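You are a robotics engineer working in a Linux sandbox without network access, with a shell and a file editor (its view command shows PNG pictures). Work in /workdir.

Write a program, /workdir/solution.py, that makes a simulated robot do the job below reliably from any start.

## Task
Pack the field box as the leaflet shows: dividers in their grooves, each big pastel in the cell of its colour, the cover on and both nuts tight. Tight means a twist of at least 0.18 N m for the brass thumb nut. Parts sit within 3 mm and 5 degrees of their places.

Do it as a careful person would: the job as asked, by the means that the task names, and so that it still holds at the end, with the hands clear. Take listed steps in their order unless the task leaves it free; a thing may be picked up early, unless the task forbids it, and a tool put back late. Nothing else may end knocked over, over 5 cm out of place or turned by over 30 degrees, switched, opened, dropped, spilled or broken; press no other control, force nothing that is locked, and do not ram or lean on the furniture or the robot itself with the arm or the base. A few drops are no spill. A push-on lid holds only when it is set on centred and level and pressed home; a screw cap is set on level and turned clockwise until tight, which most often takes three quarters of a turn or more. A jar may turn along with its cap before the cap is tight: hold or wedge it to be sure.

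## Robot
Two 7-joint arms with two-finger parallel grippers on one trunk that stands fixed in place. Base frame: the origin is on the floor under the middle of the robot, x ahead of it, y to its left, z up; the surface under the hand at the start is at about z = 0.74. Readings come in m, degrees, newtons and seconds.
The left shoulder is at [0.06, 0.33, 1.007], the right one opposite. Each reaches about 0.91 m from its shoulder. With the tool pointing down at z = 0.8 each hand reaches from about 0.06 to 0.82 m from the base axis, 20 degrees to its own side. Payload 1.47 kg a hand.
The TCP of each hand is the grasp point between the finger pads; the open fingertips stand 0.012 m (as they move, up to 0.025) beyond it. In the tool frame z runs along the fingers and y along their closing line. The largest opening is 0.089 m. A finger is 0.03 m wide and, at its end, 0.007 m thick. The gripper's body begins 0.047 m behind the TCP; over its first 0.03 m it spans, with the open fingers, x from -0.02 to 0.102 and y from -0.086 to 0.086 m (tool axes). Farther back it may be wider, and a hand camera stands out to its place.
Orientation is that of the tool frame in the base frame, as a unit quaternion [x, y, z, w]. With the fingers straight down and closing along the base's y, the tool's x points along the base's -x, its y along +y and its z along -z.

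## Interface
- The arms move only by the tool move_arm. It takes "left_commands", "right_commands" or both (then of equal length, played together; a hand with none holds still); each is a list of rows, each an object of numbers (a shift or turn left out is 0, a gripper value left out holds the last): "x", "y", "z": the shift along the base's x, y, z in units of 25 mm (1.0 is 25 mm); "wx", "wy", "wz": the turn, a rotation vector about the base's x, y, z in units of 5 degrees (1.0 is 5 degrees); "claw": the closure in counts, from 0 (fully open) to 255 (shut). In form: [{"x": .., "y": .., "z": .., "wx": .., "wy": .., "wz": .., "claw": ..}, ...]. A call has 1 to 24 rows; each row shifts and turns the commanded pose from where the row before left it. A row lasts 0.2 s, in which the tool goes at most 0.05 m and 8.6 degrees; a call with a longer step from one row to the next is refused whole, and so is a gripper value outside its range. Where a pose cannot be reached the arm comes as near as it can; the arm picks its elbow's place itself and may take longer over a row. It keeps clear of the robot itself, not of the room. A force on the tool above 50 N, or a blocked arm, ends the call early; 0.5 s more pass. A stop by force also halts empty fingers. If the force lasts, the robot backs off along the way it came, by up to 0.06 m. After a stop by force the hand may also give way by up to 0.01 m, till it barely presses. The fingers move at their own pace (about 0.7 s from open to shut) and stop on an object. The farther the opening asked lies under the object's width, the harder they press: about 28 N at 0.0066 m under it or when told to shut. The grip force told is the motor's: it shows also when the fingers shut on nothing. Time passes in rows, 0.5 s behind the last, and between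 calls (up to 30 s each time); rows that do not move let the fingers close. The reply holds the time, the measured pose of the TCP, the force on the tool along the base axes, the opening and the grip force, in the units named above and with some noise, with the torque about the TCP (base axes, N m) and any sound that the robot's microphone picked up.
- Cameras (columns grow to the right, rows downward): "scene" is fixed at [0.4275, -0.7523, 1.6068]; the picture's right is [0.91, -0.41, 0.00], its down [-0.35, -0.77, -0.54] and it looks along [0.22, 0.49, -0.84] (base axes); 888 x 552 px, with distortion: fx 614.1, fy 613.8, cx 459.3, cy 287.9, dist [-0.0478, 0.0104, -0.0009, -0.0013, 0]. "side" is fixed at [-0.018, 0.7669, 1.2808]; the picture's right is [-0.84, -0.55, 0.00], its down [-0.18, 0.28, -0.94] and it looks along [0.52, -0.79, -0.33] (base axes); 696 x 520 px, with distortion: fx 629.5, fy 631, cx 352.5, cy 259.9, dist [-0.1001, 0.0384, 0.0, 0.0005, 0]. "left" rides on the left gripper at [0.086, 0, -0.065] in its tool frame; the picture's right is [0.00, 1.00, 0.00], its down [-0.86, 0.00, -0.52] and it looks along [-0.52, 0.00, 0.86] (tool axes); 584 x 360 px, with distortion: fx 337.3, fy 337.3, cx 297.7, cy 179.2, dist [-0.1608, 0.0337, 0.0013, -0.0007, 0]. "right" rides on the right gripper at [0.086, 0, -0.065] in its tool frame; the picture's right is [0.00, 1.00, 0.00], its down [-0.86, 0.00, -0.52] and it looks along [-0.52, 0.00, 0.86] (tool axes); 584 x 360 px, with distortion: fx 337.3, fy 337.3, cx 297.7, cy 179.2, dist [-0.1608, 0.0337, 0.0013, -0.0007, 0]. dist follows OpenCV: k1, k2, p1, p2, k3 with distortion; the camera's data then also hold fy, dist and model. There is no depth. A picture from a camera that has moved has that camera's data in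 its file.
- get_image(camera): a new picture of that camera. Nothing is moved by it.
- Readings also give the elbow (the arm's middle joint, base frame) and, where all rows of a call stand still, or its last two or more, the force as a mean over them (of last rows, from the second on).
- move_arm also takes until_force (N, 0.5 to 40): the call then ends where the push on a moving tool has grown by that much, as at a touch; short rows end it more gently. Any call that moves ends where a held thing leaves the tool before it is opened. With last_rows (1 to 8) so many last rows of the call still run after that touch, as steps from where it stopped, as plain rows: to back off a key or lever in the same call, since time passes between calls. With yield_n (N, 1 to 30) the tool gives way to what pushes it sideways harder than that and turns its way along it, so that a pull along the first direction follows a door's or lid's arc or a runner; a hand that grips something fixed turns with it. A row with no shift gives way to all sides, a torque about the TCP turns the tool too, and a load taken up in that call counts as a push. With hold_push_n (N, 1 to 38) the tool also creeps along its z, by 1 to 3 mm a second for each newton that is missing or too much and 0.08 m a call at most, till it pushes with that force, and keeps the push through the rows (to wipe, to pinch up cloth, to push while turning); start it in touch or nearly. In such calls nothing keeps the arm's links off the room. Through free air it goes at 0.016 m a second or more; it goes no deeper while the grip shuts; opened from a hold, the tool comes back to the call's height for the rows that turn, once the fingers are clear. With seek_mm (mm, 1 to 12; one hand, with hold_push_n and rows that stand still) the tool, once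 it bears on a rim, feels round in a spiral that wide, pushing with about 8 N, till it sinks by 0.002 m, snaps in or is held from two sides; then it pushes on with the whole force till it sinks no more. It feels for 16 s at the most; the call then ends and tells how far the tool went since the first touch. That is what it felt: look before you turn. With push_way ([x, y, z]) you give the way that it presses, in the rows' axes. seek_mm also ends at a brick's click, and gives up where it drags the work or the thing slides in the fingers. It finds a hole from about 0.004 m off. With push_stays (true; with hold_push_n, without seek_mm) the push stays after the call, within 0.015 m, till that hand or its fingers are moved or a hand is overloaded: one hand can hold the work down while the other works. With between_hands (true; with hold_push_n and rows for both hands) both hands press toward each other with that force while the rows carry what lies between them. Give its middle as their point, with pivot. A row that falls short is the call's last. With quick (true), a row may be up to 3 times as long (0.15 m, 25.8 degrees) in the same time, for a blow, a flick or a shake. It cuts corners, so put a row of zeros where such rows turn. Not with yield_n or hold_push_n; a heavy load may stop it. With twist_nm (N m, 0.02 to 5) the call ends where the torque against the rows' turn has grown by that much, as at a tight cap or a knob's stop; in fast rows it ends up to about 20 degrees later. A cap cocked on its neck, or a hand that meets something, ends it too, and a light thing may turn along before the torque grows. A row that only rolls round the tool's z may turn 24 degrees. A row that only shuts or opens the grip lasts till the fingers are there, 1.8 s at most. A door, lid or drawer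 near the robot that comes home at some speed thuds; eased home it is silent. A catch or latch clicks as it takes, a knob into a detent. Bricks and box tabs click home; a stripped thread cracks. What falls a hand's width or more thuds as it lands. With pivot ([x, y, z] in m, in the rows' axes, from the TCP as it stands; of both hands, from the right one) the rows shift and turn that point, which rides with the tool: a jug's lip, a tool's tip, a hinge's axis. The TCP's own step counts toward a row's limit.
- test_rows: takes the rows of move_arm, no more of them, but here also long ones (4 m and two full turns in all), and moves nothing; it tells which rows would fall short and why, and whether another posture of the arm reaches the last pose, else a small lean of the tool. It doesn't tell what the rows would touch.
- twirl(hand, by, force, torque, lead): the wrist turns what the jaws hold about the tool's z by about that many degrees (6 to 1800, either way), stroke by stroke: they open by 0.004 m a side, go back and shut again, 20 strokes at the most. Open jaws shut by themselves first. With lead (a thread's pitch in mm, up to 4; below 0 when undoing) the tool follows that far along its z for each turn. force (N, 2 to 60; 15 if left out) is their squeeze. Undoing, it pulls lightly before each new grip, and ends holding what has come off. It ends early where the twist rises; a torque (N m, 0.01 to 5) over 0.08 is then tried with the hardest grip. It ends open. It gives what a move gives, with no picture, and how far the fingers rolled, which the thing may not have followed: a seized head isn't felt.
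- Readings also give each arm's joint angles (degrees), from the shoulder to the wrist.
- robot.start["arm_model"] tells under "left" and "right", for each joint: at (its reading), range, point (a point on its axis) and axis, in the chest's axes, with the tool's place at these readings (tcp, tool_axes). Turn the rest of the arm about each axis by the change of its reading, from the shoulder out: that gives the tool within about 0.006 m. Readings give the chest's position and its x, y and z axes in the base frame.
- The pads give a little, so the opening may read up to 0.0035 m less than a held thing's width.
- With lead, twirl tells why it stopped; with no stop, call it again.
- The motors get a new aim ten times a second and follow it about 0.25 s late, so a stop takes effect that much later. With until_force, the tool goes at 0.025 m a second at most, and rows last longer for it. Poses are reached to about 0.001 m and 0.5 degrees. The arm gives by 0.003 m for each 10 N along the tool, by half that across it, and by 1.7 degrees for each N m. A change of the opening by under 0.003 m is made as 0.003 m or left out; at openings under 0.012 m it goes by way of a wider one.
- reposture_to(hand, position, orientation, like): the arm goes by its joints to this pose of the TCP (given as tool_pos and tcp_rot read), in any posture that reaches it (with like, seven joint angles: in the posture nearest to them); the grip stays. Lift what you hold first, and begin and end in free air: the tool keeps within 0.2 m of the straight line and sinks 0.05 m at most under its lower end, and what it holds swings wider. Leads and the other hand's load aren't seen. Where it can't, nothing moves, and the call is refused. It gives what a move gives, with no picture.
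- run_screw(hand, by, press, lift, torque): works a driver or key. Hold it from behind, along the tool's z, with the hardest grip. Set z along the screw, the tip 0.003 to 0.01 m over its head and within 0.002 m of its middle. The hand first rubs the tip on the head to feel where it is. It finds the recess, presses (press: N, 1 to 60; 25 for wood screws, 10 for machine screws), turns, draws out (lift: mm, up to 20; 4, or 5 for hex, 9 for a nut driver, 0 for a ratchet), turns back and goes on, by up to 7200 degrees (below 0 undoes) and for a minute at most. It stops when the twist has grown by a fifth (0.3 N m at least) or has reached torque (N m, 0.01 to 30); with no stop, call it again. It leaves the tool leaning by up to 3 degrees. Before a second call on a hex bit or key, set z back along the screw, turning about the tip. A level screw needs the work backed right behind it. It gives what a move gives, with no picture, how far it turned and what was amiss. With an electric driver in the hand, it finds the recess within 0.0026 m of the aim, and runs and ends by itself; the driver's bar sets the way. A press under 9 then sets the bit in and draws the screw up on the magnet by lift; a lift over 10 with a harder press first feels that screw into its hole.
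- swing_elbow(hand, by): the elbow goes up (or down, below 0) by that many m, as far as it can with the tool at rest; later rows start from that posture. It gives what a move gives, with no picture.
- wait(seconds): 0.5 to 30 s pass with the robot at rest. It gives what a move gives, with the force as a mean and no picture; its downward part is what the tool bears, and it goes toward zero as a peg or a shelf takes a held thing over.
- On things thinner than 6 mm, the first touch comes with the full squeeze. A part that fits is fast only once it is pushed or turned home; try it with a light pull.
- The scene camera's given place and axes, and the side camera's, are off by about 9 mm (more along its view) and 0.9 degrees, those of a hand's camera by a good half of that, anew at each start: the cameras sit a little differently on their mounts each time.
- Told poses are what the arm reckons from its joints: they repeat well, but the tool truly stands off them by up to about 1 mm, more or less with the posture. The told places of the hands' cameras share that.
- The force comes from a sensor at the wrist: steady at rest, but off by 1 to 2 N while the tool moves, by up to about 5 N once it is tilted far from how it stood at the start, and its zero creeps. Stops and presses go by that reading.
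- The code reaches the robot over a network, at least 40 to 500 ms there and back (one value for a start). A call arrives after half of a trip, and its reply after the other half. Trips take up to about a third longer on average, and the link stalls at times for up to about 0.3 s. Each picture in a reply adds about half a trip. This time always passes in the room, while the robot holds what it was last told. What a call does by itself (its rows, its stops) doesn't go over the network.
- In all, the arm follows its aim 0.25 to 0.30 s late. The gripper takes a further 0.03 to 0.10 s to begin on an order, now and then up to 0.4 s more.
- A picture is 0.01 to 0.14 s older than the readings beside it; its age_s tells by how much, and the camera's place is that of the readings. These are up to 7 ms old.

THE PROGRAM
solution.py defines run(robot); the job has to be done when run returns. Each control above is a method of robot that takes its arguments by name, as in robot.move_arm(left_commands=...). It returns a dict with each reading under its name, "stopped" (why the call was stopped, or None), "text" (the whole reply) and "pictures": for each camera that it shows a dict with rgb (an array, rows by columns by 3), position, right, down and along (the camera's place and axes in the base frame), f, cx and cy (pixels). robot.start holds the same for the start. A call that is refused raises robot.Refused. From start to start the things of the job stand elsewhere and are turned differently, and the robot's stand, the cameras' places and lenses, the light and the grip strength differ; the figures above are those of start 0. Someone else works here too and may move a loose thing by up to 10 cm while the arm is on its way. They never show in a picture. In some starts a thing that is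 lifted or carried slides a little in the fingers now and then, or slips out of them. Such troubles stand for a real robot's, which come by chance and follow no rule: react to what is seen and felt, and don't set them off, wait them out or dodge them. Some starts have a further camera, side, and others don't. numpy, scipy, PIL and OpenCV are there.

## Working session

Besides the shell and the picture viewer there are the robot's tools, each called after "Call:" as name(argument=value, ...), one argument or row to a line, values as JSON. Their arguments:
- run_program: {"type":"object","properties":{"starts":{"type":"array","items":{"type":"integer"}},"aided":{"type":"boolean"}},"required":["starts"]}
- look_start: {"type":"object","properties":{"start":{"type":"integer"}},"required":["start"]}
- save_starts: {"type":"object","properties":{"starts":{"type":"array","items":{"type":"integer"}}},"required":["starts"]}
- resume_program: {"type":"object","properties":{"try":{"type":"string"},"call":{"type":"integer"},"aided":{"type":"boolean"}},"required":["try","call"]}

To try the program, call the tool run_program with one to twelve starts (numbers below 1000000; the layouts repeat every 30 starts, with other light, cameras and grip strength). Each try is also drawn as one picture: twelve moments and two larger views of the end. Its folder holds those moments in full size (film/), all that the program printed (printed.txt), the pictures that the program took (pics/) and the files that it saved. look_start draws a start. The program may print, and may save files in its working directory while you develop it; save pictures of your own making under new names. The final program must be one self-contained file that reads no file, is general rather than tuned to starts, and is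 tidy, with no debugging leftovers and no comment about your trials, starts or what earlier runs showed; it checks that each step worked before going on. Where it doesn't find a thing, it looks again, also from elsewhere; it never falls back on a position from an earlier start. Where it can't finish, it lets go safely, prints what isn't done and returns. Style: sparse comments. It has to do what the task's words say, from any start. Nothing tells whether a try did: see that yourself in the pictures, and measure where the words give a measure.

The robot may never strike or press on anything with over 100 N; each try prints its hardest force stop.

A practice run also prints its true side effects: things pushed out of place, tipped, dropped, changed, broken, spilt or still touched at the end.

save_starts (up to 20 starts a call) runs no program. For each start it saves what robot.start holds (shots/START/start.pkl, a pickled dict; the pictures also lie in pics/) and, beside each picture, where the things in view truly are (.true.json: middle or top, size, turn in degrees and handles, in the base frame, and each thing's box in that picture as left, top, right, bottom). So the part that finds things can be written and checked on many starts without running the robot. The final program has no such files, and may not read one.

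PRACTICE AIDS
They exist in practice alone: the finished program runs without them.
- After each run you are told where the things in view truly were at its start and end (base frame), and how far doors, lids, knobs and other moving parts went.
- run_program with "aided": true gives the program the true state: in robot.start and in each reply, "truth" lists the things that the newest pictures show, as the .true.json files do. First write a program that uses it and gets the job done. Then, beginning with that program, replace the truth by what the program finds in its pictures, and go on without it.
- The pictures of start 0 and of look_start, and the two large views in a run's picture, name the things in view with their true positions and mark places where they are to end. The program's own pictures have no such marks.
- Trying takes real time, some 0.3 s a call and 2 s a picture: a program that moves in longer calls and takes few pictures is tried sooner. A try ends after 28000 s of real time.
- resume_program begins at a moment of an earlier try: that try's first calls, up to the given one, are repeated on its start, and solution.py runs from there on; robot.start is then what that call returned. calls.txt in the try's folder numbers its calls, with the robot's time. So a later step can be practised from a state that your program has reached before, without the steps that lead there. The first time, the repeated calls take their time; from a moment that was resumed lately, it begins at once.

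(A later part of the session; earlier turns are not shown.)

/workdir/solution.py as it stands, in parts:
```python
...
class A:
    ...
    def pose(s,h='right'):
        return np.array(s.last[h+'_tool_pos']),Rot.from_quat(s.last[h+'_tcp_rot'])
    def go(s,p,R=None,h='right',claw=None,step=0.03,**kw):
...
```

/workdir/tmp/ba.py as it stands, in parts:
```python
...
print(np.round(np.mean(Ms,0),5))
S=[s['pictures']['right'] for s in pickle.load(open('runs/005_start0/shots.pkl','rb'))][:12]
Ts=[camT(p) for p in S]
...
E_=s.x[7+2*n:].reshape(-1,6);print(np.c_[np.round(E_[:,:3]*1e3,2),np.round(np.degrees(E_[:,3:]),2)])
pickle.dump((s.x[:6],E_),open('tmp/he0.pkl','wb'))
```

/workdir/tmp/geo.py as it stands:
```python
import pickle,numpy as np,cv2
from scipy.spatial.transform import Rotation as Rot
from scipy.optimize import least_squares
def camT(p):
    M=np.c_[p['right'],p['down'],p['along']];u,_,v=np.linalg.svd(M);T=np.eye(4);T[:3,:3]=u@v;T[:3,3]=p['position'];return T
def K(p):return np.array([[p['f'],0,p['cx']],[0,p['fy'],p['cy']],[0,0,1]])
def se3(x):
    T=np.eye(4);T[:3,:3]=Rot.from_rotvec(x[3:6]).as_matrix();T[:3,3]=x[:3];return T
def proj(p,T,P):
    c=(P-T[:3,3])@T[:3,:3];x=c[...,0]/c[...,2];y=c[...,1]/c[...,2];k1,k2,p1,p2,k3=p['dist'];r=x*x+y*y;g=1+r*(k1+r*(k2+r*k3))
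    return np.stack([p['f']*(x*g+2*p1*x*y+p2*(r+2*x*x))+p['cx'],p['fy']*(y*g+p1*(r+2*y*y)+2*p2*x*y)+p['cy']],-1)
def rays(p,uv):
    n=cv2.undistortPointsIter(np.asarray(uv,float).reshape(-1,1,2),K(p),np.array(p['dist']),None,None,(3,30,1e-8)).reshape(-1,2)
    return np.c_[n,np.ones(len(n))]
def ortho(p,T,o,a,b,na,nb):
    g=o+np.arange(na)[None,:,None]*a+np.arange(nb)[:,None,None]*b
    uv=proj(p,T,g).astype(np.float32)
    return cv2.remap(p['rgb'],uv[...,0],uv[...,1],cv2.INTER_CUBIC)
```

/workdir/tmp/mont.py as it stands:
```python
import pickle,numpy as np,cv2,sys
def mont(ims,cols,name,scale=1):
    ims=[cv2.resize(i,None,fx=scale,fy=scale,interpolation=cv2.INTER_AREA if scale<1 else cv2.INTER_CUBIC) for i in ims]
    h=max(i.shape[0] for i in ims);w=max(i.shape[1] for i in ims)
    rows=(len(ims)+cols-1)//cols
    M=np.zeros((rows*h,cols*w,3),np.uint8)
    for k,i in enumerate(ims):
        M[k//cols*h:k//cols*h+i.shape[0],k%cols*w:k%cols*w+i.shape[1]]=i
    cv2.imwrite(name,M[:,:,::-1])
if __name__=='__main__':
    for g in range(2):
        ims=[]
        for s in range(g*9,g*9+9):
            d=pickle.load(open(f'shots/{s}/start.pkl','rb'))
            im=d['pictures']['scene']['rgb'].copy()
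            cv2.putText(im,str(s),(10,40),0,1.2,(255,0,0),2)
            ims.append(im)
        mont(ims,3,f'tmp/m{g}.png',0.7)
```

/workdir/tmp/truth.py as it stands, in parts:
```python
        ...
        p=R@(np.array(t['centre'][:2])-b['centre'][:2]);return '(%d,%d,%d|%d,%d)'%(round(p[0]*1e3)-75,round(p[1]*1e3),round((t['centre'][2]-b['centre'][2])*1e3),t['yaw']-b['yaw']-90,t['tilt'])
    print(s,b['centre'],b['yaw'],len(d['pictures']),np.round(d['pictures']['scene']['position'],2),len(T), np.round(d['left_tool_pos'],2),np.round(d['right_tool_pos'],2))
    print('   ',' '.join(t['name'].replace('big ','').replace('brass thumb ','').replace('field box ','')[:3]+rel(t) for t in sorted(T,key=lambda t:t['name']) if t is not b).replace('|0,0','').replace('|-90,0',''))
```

```bash
cd /workdir; cat > tmp/meas.py <<'E'
import sys;sys.path.insert(0,'tmp')
from geo import *
from mont import mont
from scipy.ndimage import map_coordinates
S=[s['pictures']['right'] for s in pickle.load(open('runs/005_start0/shots.pkl','rb'))]
X,E_=pickle.load(open('tmp/he0.pkl','rb'))
Ts=[camT(p)@se3(X)@(se3(E_[i]) if i<len(E_) else np.eye(4)) for i,p in enumerate(S)]
S3=[s['pictures']['right'] for s in pickle.load(open('runs/003_start0/shots.pkl','rb'))]
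S+=S3;Ts+=[camT(p)@se3(X) for p in S3]
def grid(i,o,a,b,na,nb,res=0.00025,step=0.01,gam=0.6):
    o=np.array(o,float);a=np.array(a,float);b=np.array(b,float)
    im=ortho(S[i],Ts[i],o,a*res,b*res,int(na/res),int(nb/res))
    im=(255*(im/255.)**gam).astype(np.uint8)
    for k in np.arange(0,na,step):
        u=int(round(k/res));cv2.line(im,(u,0),(u,8),(255,0,0),1);im[::6,u:u+1]=(255,0,0);cv2.putText(im,'%d'%round((o@a+k)*1e3*np.sign(a.sum())),(u+1,18),0,.35,(255,255,0),1)
    for k in np.arange(0,nb,step):
        u=int(round(k/res));im[u:u+1,::6]=(255,0,0);cv2.putText(im,'%d'%round((o@b+k)*1e3*np.sign(b.sum())),(1,u+10),0,.35,(255,255,0),1)
    return im
def tri(*obs):
    A=np.zeros((3,3));b=np.zeros(3)
    for i,u,v in obs:
        d=Ts[i][:3,:3]@rays(S[i],[u,v])[0];d/=np.linalg.norm(d);M=np.eye(3)-np.outer(d,d);A+=M;b+=M@Ts[i][:3,3]
    return np.linalg.solve(A,b)
if __name__=='__main__':
    mont([grid(i,[0.64,-0.32,0.785],[0,1,0],[1,0,0],0.24,0.18) for i in (9,10,0,3)],2,'tmp/a.png')
E
python3 tmp/meas.py
```

```text
(no output)
```

View /workdir/tmp/a.png

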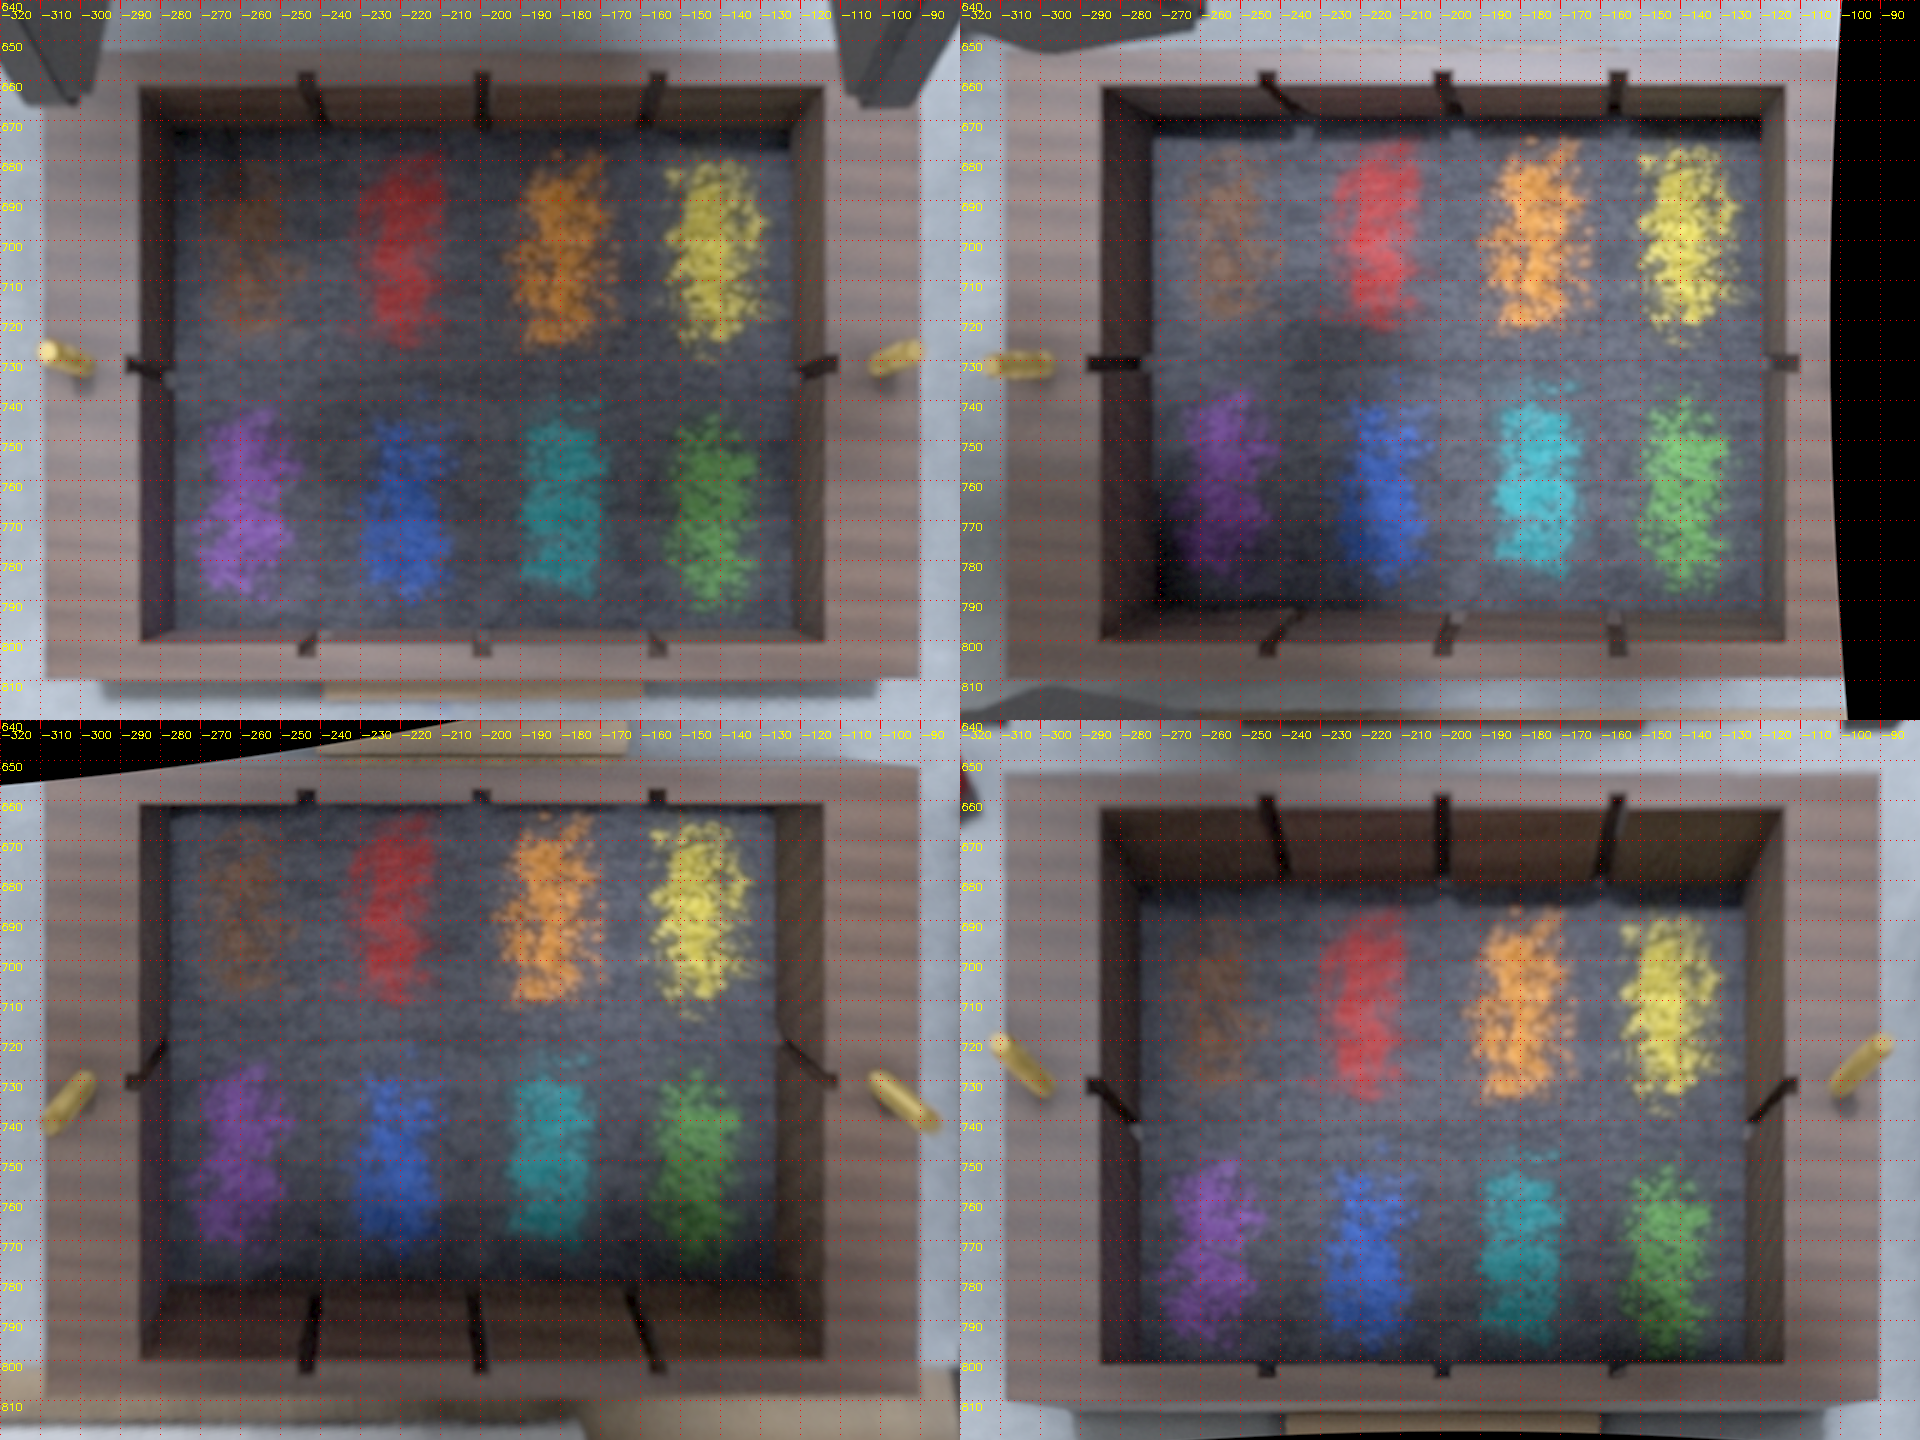

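```bash
cd /workdir; cat > tmp/m2.py <<'E'
import sys;sys.path.insert(0,'tmp')
import meas
from meas import *
M=np.array([[0,-.85592,-.51711,.08625],[1,0,0,0],[0,-.51711,.85592,-.06381],[0,0,0,1]])
S4=[list(s['pictures'].values())[0] for s in pickle.load(open('runs/004_start0/shots.pkl','rb'))]
n=len(S);S+=S4[:8];Ts+=[M@se3(X)]*8
ims=[grid(n+i,[0.015,-0.06,-0.03],[0,1,0],[0,0,1],0.12,0.065,res=0.000125,step=0.005,gam=0.35) for i in (0,2,5,7)]
mont(ims,2,'tmp/a.png')
ims=[grid(13,[0.596,-0.3,0.74],[0,1,0],[0,0,1],0.2,0.045,res=0.0002,step=0.005),
 grid(28+8,[0.566,-0.55,0.74],[0,1,0],[0,0,1],0.2,0.045,res=0.0002,step=0.005),
 grid(19,[0.65,-0.07,0.756],[0,1,0],[1,0,0],0.25,0.18,res=0.0003),
 grid(27,[0.65,-0.07,0.756],[0,1,0],[1,0,0],0.25,0.18,res=0.0003)]
mont(ims,2,'tmp/b.png')
E
python3 tmp/m2.py
```

```text
(no output)
```

View /workdir/tmp/a.png

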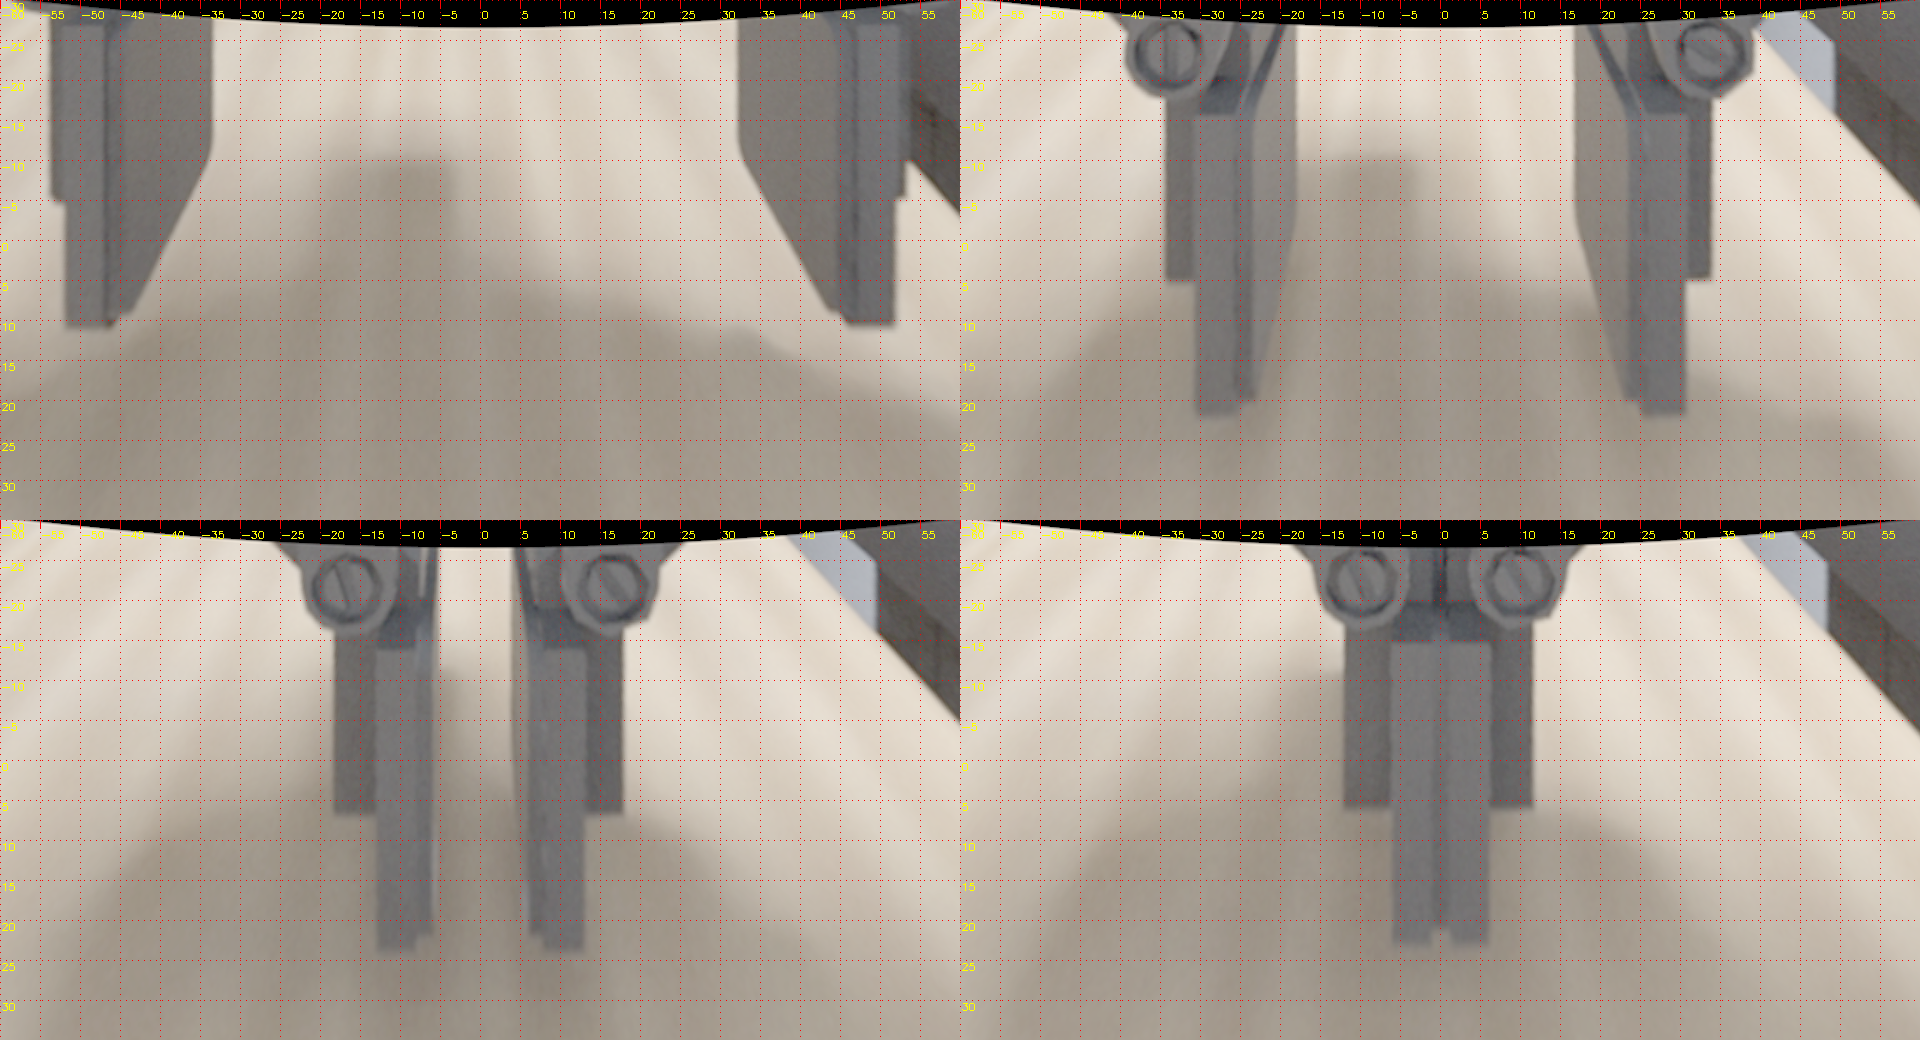

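View /workdir/tmp/b.png

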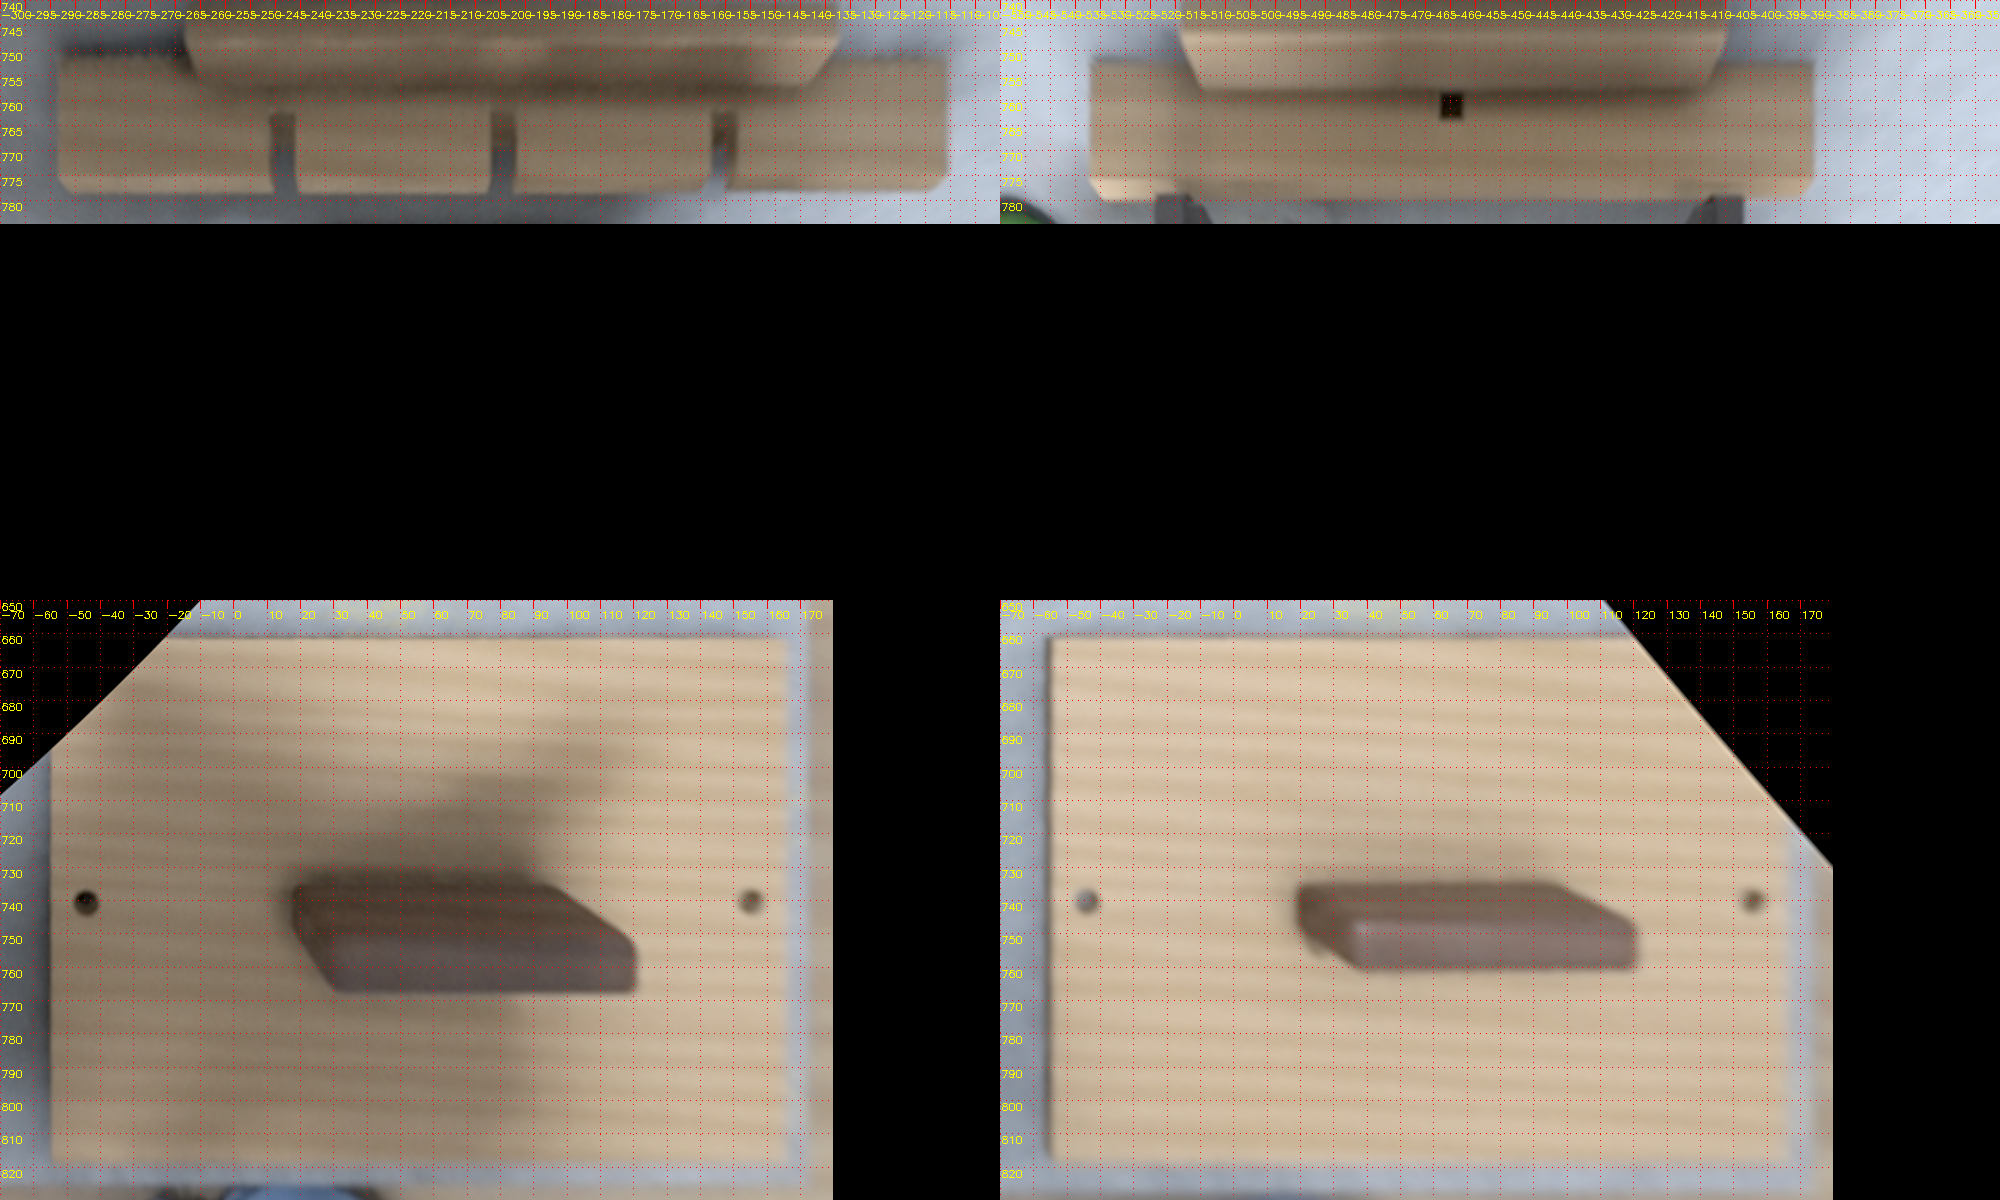

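```bash
cd /workdir; cat > tmp/base1.py <<'E'
import numpy as np, pickle, time
from scipy.spatial.transform import Rotation as Rot
def LOG(*a):
    print(*a,file=open('log.txt','a'))
DOWN=Rot.from_quat([0,1,0,0])
def ori(yaw=0,tilt=0,roll=0):
    return Rot.from_euler('z',yaw,degrees=True)*Rot.from_euler('y',-tilt,degrees=True)*Rot.from_euler('x',roll,degrees=True)*DOWN
def split(R,p):
    z=R.apply([0,0,1]);ax=np.cross([0,0,-1],z);n=np.linalg.norm(ax)
    lean=ax/max(n,1e-9)*np.arctan2(n,-z[2])
    yaw=(Rot.from_rotvec(-lean)*R*DOWN.inv()).as_rotvec()[2]
    az=np.arctan2(p[1]+.33,p[0]-.06)
    return np.r_[lean,(yaw-az)%(2*np.pi)+az]
def join(v):return Rot.from_rotvec(v[:3])*Rot.from_euler('z',v[3])*DOWN
def claw(w):return float(np.clip(np.interp(w,[0,.0056,.0116,.0228,.0328,.0467,.068,.0887],[255,240,220,190,160,120,60,0]),0,255))
class A:
    def __init__(s,robot):
        s.r=robot;s.last=robot.start;s.shots=[];s.sync()
    def pose(s,h='right'):
        return np.array(s.last[h+'_tool_pos']),Rot.from_quat(s.last[h+'_tcp_rot'])
    def sync(s):s.p,s.R=s.pose()
    def show(s,tag):
        l=s.last;p,R=s.pose()
        LOG(tag,np.round(p*1e3,1),'e',np.round((p-s.p)*1e3,1),np.round((R*s.R.inv()).as_rotvec(degrees=True),1),'F',l['right_ft_force'],l['right_torque'],'w',l['right_gripper_width'],l['right_grasp_force'],(l['stopped'] or '')[15:90],[x for x in l['text'].split('\n') if not x.startswith(('left','right','chest','time','stops'))])
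    def go(s,p=None,R=None,w=None,step=0.03,turn=8,tag=None,**kw):
        p=s.p if p is None else np.array(p,float);R=s.R if R is None else R
        a,b=split(s.R,s.p),split(R,p)
        n=int(max(1,np.ceil(np.linalg.norm(p-s.p)/step),np.ceil(np.degrees(np.linalg.norm(b-a))/turn)))
        rows=[];Rp=s.R
        for i in range(1,n+1):
            Rn=join(a+(b-a)*i/n);v=np.r_[(p-s.p)/n/.025,(Rn*Rp.inv()).as_rotvec(degrees=True)/5];Rp=Rn
            rows.append(dict(zip(('x','y','z','wx','wy','wz'),map(float,v))))
            if w is not None:rows[-1]['claw']=claw(w)
        s.p,s.R=p,R
        for i in range(0,n,24):
            s.last=s.r.move_arm(right_commands=rows[i:i+24],**kw)
            if s.last['stopped']:break
        if tag or s.last['stopped'] or np.linalg.norm(s.pose()[0]-p)>.002:s.show(tag or 'go')
        if s.last['stopped']:s.sync()
    def dz(s,d,**kw):s.go(s.p+[0,0,d],**kw)
    def grip(s,w,tag=None):
        s.last=s.r.move_arm(right_commands=[{'claw':claw(w)}])
        if tag:s.show(tag)
    def exact(s,p,R=None):
        s.go(p,R)
        for i in range(5):
            e=np.array(p)-s.pose()[0]
            if np.abs(e[:2]).max()<.00021:break
            s.go(s.p+e*.8)
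    def shot(s,c='right'):
        r=s.r.get_image(camera=c);r['read']={k:v for k,v in s.last.items() if k not in('pictures','text')};s.shots.append(r);s.save();return r
    def save(s):
        pickle.dump(s.shots,open('shots.pkl','wb'))
    def begin(s):
        l=np.array(s.last['left_tool_pos']);d=(np.array([.35,.4,1.])-l)/.025/12
        s.last=s.r.move_arm(left_commands=[dict(zip('xyz',map(float,d)))]*12)
        s.last=s.r.reposture_to(hand='right',position=[.55,-.25,.98],orientation=list(ori(180).as_quat()),like=[9,10,0,100,0,60,9]);s.sync();s.show('home');LOG(s.last['right_joint angles'])
E
cat tmp/base1.py > solution.py; cat >> solution.py <<'E'
def run(robot):
    a=A(robot);a.begin()
    a.go([.731,-.1,.86],ori(180),tag='reach');LOG(a.last['right_joint angles'])
    a.go([.74,-.1,.84],ori(180),tag='reach');LOG(a.last['right_joint angles'])
    a.go([.598,-.2,.83],ori(90),w=.02);a.shot()
    zg=.776-.014+.025
    a.go([.598,-.2,zg],tag='down');a.shot();a.grip(0,'grip');a.shot()
    a.dz(.02,step=.005);a.dz(.04);a.shot()
    zr=zg+.033
    a.go([.731,-.2,zr+.02]);a.shot()
    for dx,dy in [(0,0),(.5,0),(-.5,0),(1,0),(-1,0),(1.5,0),(-1.5,0),(0,.5),(0,-.5),(0,1),(0,-1),(0,1.5),(0,-1.5),(0,2.2),(0,-2.2)]:
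        a.exact([.731+dx/1e3,-.2+dy/1e3,zr+.003]);a.show('at %s %s'%(dx,dy))
        if dx==dy==0:a.shot()
        a.dz(-.009,step=.0008,until_force=2.,tag='    in')
        a.go([a.p[0],a.p[1],zr+.003],step=.004)
    a.shot()
E
```

```text
(no output)
```

Call:
run_program(
  starts=[0],
)

```text
start 0: the program ran to its end; ended at 125 s after 101 calls; force stops 0; side effects: fb long is still touched; picture: runs/006_start0/film.png
truly, at the start (base frame, m): long divider middle [0.598, -0.2, 0.763], turned -90.0 degrees; short divider middle [0.613, 0.06, 0.763], turned -90.0 degrees; short divider middle [0.555, 0.06, 0.763], turned -90.0 degrees; short divider middle [0.568, -0.46, 0.763], turned -90.0 degrees; big yellow pastel middle [0.668, -0.484, 0.761], turned 0.0 degrees; big orange pastel middle [0.768, -0.541, 0.761], turned 0.0 degrees; big red pastel middle [0.632, -0.366, 0.762], turned -69.0 degrees; big brown pastel middle [0.768, -0.427, 0.761], turned 0.0 degrees; big green pastel middle [0.609, -0.594, 0.757], turned -69.0 degrees; big teal pastel middle [0.768, -0.37, 0.761], turned 0.0 degrees; big blue pastel middle [0.768, -0.484, 0.761], turned 0.0 degrees; big purple pastel middle [0.668, -0.427, 0.761], turned 0.0 degrees; field box cover middle [0.741, 0.055, 0.767], turned -90.0 degrees; brass thumb nut middle [0.475, -0.263, 0.747], turned 106.0 degrees; brass thumb nut middle [0.482, -0.373, 0.747], turned -57.0 degrees; packing board middle [0.673, -0.2, 0.749], turned -90.0 degrees
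truly, at the end (base frame, m): long divider middle [0.731, -0.201, 0.796], turned -90.0 degrees; short divider middle [0.613, 0.06, 0.763], turned -90.0 degrees; short divider middle [0.555, 0.06, 0.763], turned -90.0 degrees; short divider middle [0.568, -0.46, 0.763], turned -90.0 degrees; big yellow pastel middle [0.668, -0.484, 0.761], turned 0.0 degrees; big orange pastel middle [0.768, -0.541, 0.761], turned 0.0 degrees; big red pastel middle [0.632, -0.366, 0.762], turned -70.0 degrees; big brown pastel middle [0.768, -0.427, 0.761], turned 0.0 degrees; big green pastel middle [0.609, -0.595, 0.757], turned -69.0 degrees; big teal pastel middle [0.768, -0.37, 0.761], turned 0.0 degrees; big blue pastel middle [0.768, -0.484, 0.761], turned 0.0 degrees; big purple pastel middle [0.668, -0.427, 0.761], turned 0.0 degrees; field box cover middle [0.741, 0.055, 0.767], turned -90.0 degrees; brass thumb nut middle [0.475, -0.263, 0.747], turned 106.0 degrees; brass thumb nut middle [0.482, -0.373, 0.747], turned -57.0 degrees; walnut field box middle [0.731, -0.199, 0.777], turned -90.0 degrees
```

```bash
cd /workdir; cat > tmp/show.py <<'E'
import pickle,sys,cv2,glob
sys.path.insert(0,'/workdir/tmp')
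from mont import mont
d=sorted(glob.glob('/workdir/runs/*'))[-1]
S=pickle.load(open(d+'/shots.pkl','rb'))
idx=eval(sys.argv[3]) if len(sys.argv)>3 else range(len(S))
ims=[cv2.putText(list(S[i]['pictures'].values())[0]['rgb'].copy(),str(i),(10,40),0,1.2,(255,0,0),2) for i in idx]
mont(ims,int(sys.argv[1]),'/workdir/tmp/a.png',float(sys.argv[2]))
E
d=$(ls -d runs/* | tail -1); cut -c1-150 $d/log.txt; python3 tmp/show.py 3 1
```

```text
home [ 549.8 -249.3  980.1] e [0. 0. 0.] [0. 0. 0.] F [-0.2, 0.3, 0.1] [-0.04, -0.02, -0.01] w 0.0887 0.0  []
[7.4, 4.6, 2.1, 109.4, -0.5, 66.0, 9.8]
reach [ 732.  -101.   862.3] e [ 1.  -1.   2.3] [ 0.2 -0.   0.2] F [-0.2, 0.1, -0.3] [-0.03, -0.04, 0.0] w 0.0887 0.0  []
[17.3, 61.4, 3.9, 40.1, -3.3, 78.4, 19.6]
reach [740.  -99.9 841.4] e [0.  0.1 1.4] [ 0.2 -0.   0.2] F [0.0, 0.4, -0.1] [-0.07, 0.0, 0.0] w 0.0887 0.1  []
[17.5, 67.6, 3.7, 32.2, -3.3, 80.1, 19.3]
down [ 598.7 -200.6  788.6] e [ 0.7 -0.6  1.6] [ 0.2 -0.3  0.3] F [0.5, -0.2, -0.2] [0.03, 0.07, 0.0] w 0.0201 0.0  []
grip [ 598.3 -200.3  788.8] e [ 0.3 -0.3  1.8] [ 0.1 -0.2  0.1] F [-0.4, -0.4, 2.7] [0.09, 0.09, 0.02] w 0.0041 26.4  []
at 0 0 [ 730.9 -199.8  823.1] e [0.3 0.4 0.3] [ 0.1 -0.4  0.1] F [0.0, -0.1, 0.1] [0.01, 0.0, 0.0] w 0.0041 25.9  []
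    in [ 730.8 -199.9  813.9] e [0.2 0.3 0.1] [ 0.1 -0.2  0.2] F [0.0, 0.1, -0.2] [-0.01, 0.0, 0.0] w 0.0041 26.1  []
at 0.5 0 [ 731.7 -200.2  822.6] e [ 0.2 -0.2 -0.4] [ 0.2 -0.2  0.2] F [-1.4, 0.2, 0.2] [0.01, -0.01, 0.09] w 0.0041 25.6  []
    in [ 731.3 -200.4  822.4] e [-0.2 -0.4  8.4] [ 0.1 -0.2  0.1] F [-0.4, 0.3, 0.1] [-0.05, -0.04, 0.01] w 0.0041 25.9 4 (right hand): the force on t
at -0.5 0 [ 730.5 -200.   822.4] e [ 0.6 -0.2 -0.8] [ 0.  -0.2  0.1] F [0.0, -0.3, 0.0] [0.05, -0.03, -0.01] w 0.0041 25.6  []
    in [ 730.5 -199.8  813.3] e [ 0.6  0.  -0.9] [ 0.1 -0.1  0.1] F [0.2, 0.0, 0.7] [0.0, 0.03, 0.0] w 0.0041 26.3  []
at 1 0 [ 731.8 -200.   822.8] e [ 0.7  0.7 -1. ] [ 0.  -0.2  0.1] F [-0.2, 0.3, 0.0] [-0.04, -0.04, 0.0] w 0.0041 25.8  []
    in [ 731.7 -200.1  821.2] e [0.6 0.6 6.4] [-0.  -0.   0.1] F [-0.8, 0.3, 0.7] [-0.07, -0.06, -0.04] w 0.0041 25.4 4 (right hand): the force on the
at -1 0 [ 729.9 -200.1  822.7] e [ 0.6 -0.2  0.1] [ 0.1 -0.2 -0.3] F [1.8, 0.7, 0.4] [0.03, -0.07, -0.1] w 0.0041 26.1  []
    in [ 730.2 -200.3  821.3] e [ 0.9 -0.4  7.7] [ 0.  -0.2 -0.1] F [0.4, 0.0, 0.3] [0.0, -0.09, -0.02] w 0.0041 25.8 4 (right hand): the force on the
at 1.5 0 [ 732.6 -199.6  822.8] e [-0.8  0.5  0.2] [0.2 0.2 0.1] F [-0.4, -0.3, 0.2] [0.08, 0.06, 0.06] w 0.0041 25.4  []
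    in [ 732.5 -199.7  822.4] e [-0.9  0.4  8.8] [-0.1  0.1  0.1] F [0.0, -0.1, 0.6] [0.0, 0.03, 0.04] w 0.0041 25.4 4 (right hand): the force on the 
at -1.5 0 [ 729.4 -199.8  822.7] e [1.  0.  0.2] [ 0.2 -0.2 -0.3] F [1.9, -0.3, 0.7] [-0.01, -0.06, -0.16] w 0.0041 25.6  []
    in [ 728.7 -199.5  822.3] e [0.3 0.3 8.8] [ 0.1 -0.2 -0.5] F [1.4, 0.0, 0.6] [-0.04, 0.05, -0.08] w 0.0041 25.8 4 (right hand): the force on the t
at 0 0.5 [ 731.2 -199.5  822.9] e [-0.2 -0.2  0.4] [0.2 0.2 0.4] F [-1.7, -0.4, 0.7] [0.07, 0.04, 0.15] w 0.0041 25.7  []
    in [ 730.7 -199.7  813.2] e [-0.7 -0.4 -0.3] [0.2 0.2 0.3] F [-0.4, -0.1, 0.2] [0.02, -0.06, 0.0] w 0.0041 25.7  []
at 0 -0.5 [ 730.8 -200.5  823.1] e [-0.4 -0.1  0.1] [0.2 0.2 0.3] F [-0.1, 0.2, -0.1] [-0.01, -0.03, 0.0] w 0.0041 26.0  []
    in [ 731.1 -200.1  820.4] e [-0.1  0.3  6.4] [0.2 0.2 0.3] F [-0.2, 0.2, -0.1] [0.09, -0.01, 0.0] w 0.0041 25.8 6 (right hand): the force on the t
at 0 1 [ 730.2 -199.3  823. ] e [-0.2 -0.8 -0. ] [-0.2  0.  -0.2] F [0.1, -0.5, -0.1] [0.05, -0.06, -0.03] w 0.0041 25.9  []
    in [ 730.4 -199.1  814. ] e [-0.  -0.6 -0. ] [-0.2  0.  -0. ] F [0.5, 0.1, 0.4] [-0.02, 0.04, 0.02] w 0.0041 26.0  []
at 0 -1 [ 730.9 -201.2  822.9] e [-0.4 -0.7 -0.4] [-0.  -0.   0.2] F [-0.3, -0.1, 0.3] [0.04, 0.02, 0.03] w 0.0041 25.9  []
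    in [ 731.3 -201.2  822.1] e [-0.  -0.7  7.8] [-0.2 -0.  -0. ] F [0.2, 0.2, 0.5] [-0.05, 0.01, 0.03] w 0.0041 26.5 5 (right hand): the force on the
at 0 1.5 [ 731.  -198.5  823.2] e [0.  0.  0.2] [0.2 0.  0. ] F [-0.1, 0.0, 0.1] [0.01, -0.02, 0.0] w 0.0041 26.5  []
    in [ 730.9 -198.8  813.3] e [-0.1 -0.3 -0.7] [0.2 0.  0. ] F [0.2, 0.0, 0.2] [0.01, 0.02, -0.01] w 0.0041 26.0  []
at 0 -1.5 [ 731.  -201.3  823.4] e [ 0.1  0.1 -0. ] [0.2 0.  0. ] F [-0.3, 0.1, -0.2] [0.0, -0.05, 0.0] w 0.0041 25.6  []
    in [ 731.3 -201.2  822.2] e [0.4 0.2 7.8] [0. 0. 0.] F [0.1, 0.0, 0.9] [-0.02, -0.03, 0.01] w 0.0041 25.8 4 (right hand): the force on the tool ch
go [ 730.9 -198.2  823.1] e [-0.4 -2.2 -0.2] [-0.2 -0.  -0. ] F [0.0, -3.8, 0.4] [-0.11, 0.05, 0.03] w 0.0041 26.2  []
go [ 730.9 -198.2  823.1] e [-0.5 -2.5 -0.1] [-0.2  0.  -0.2] F [0.0, -4.1, 0.3] [-0.07, 0.03, 0.03] w 0.0041 25.7  []
at 0 2.2 [ 730.9 -198.2  823.1] e [-0.5 -2.5 -0.1] [-0.2  0.  -0.2] F [0.0, -4.1, 0.3] [-0.07, 0.03, 0.03] w 0.0041 25.7  []
    in [ 731.3 -198.2  822.3] e [-0.1 -2.5  8.1] [-0. -0. -0.] F [0.3, -2.7, 0.5] [-0.08, 0.01, -0.02] w 0.0041 25.3 4 (right hand): the force on the 
go [ 730.9 -199.4  823.8] e [-0.1  2.8  0.8] [0.2 0.  0. ] F [0.2, 0.0, 0.0] [0.0, 0.01, 0.0] w 0.0041 25.8  []
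go [ 730.8 -202.   823.2] e [-0.3  2.4  0.8] [0.2 0.  0. ] F [0.3, 0.1, 0.0] [-0.01, 0.04, 0.0] w 0.0041 25.8  []
at 0 -2.2 [ 730.8 -202.   823.2] e [-0.3  2.4  0.8] [0.2 0.  0. ] F [0.3, 0.1, 0.0] [-0.01, 0.04, 0.0] w 0.0041 25.8  []
    in [ 731.  -201.7  822.1] e [-0.1  2.7  8.7] [0. 0. 0.] F [0.2, 0.0, 0.8] [-0.05, 0.04, 0.0] w 0.0041 25.9 4 (right hand): the force on the tool c
```

View /workdir/tmp/a.png

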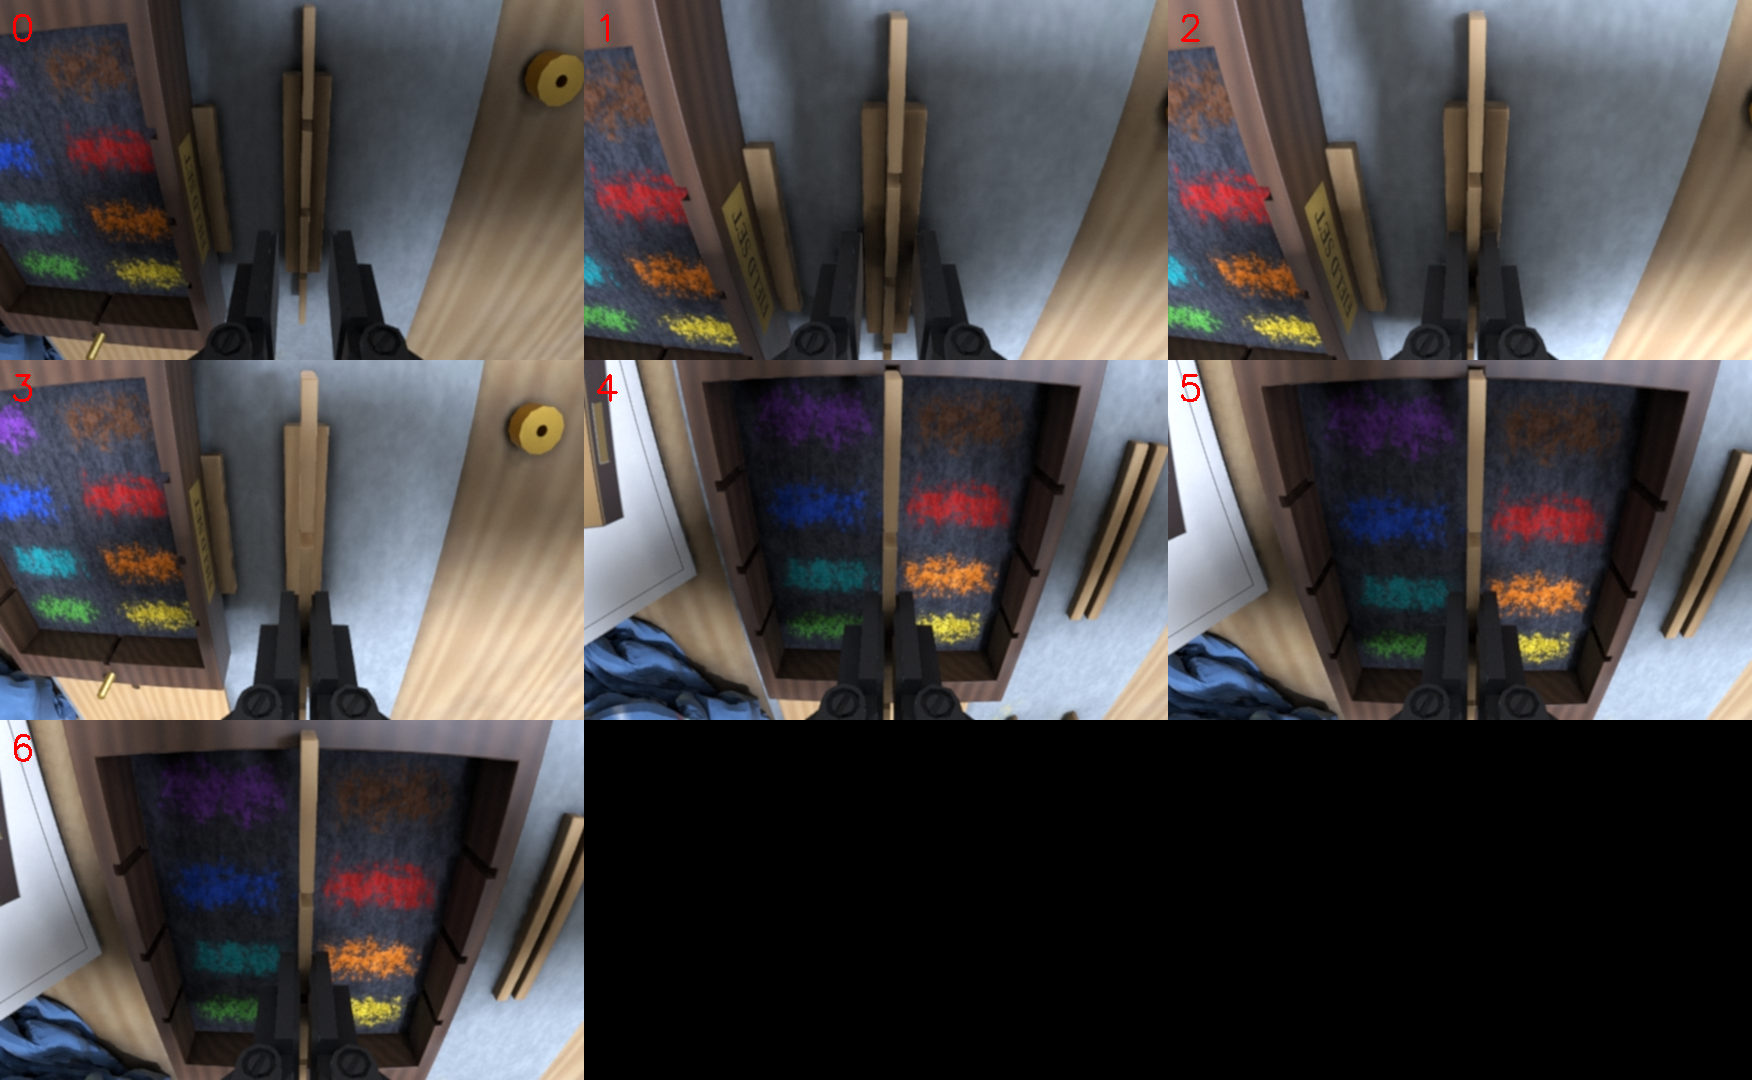

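```bash
cd /workdir; cat tmp/base1.py > solution.py; cat >> solution.py <<'E'
def seek(a,f=6,mm=3):
    a.last=a.r.move_arm(right_commands=[{}]*2,hold_push_n=f,seek_mm=mm);a.show('    seek');LOG('       ',a.last['time_s'],a.last['stopped']);a.sync()
def run(robot):
    a=A(robot);a.begin()
    a.go([.598,-.2,.83],ori(90),w=.02)
    zg=.776-.014+.025
    a.sync();a.exact([.598,-.2,zg]);a.grip(0,'grip');zg=a.pose()[0][2]
    a.dz(.02,step=.005);a.dz(.04);a.shot()
    zr=zg+.0336
    a.go([.731,-.2,zr+.02])
    for dx,dy,yaw in [(1,1.5,0),(-1.2,-1,0),(0,2,0),(.5,0,.5),(0,1,-.8),(0,0,0)]:
        a.sync();a.exact([.731+dx/1e3,-.2+dy/1e3,zr+.004],ori(90+yaw));a.show('at %s %s %s'%(dx,dy,yaw))
        a.dz(-.009,step=.0008,until_force=2.,tag='    in')
        if a.last['stopped']:LOG(a.last['time_s']);seek(a)
        a.shot()
        if dx==dy==0:break
        a.go([a.p[0],a.p[1],zr+.004],step=.004)
    a.dz(-.026,step=.001,until_force=5.,tag='    home');a.grip(.014,'open');a.dz(.05);a.shot()
    for (x,y),yy in zip([(.613,.06),(.555,.06),(.568,-.46)],(-.156,-.2,-.244)):
        a.go([a.p[0],a.p[1],.86]);a.sync();a.go([x,y-.02,.86],ori(90),w=.02);a.sync();a.exact([x,y-.02,.80]);a.exact([x,y-.02,.787]);a.grip(0,'grip');pg=a.pose()[0];zr=pg[2]+.0336
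        a.dz(.02,step=.005);a.dz(.06)
        a.go([.731+y-pg[1],yy,zr+.03],ori(180));a.sync();a.exact([.731+y-pg[1],yy,zr+.004],ori(180));a.shot();a.show('at')
        a.dz(-.009,step=.0008,until_force=2.,tag='    in')
        if a.last['stopped']:seek(a)
        a.go([a.p[0],a.p[1],zr-.028],step=.001,until_force=4.,tag='    home')
        if a.p[2]>zr-.022:seek(a)
        a.grip(.014,'open');a.dz(.05);a.shot()
    a.go([.72,-.2,.90],ori(180),w=.04);a.shot()
E
```

```text
(no output)
```

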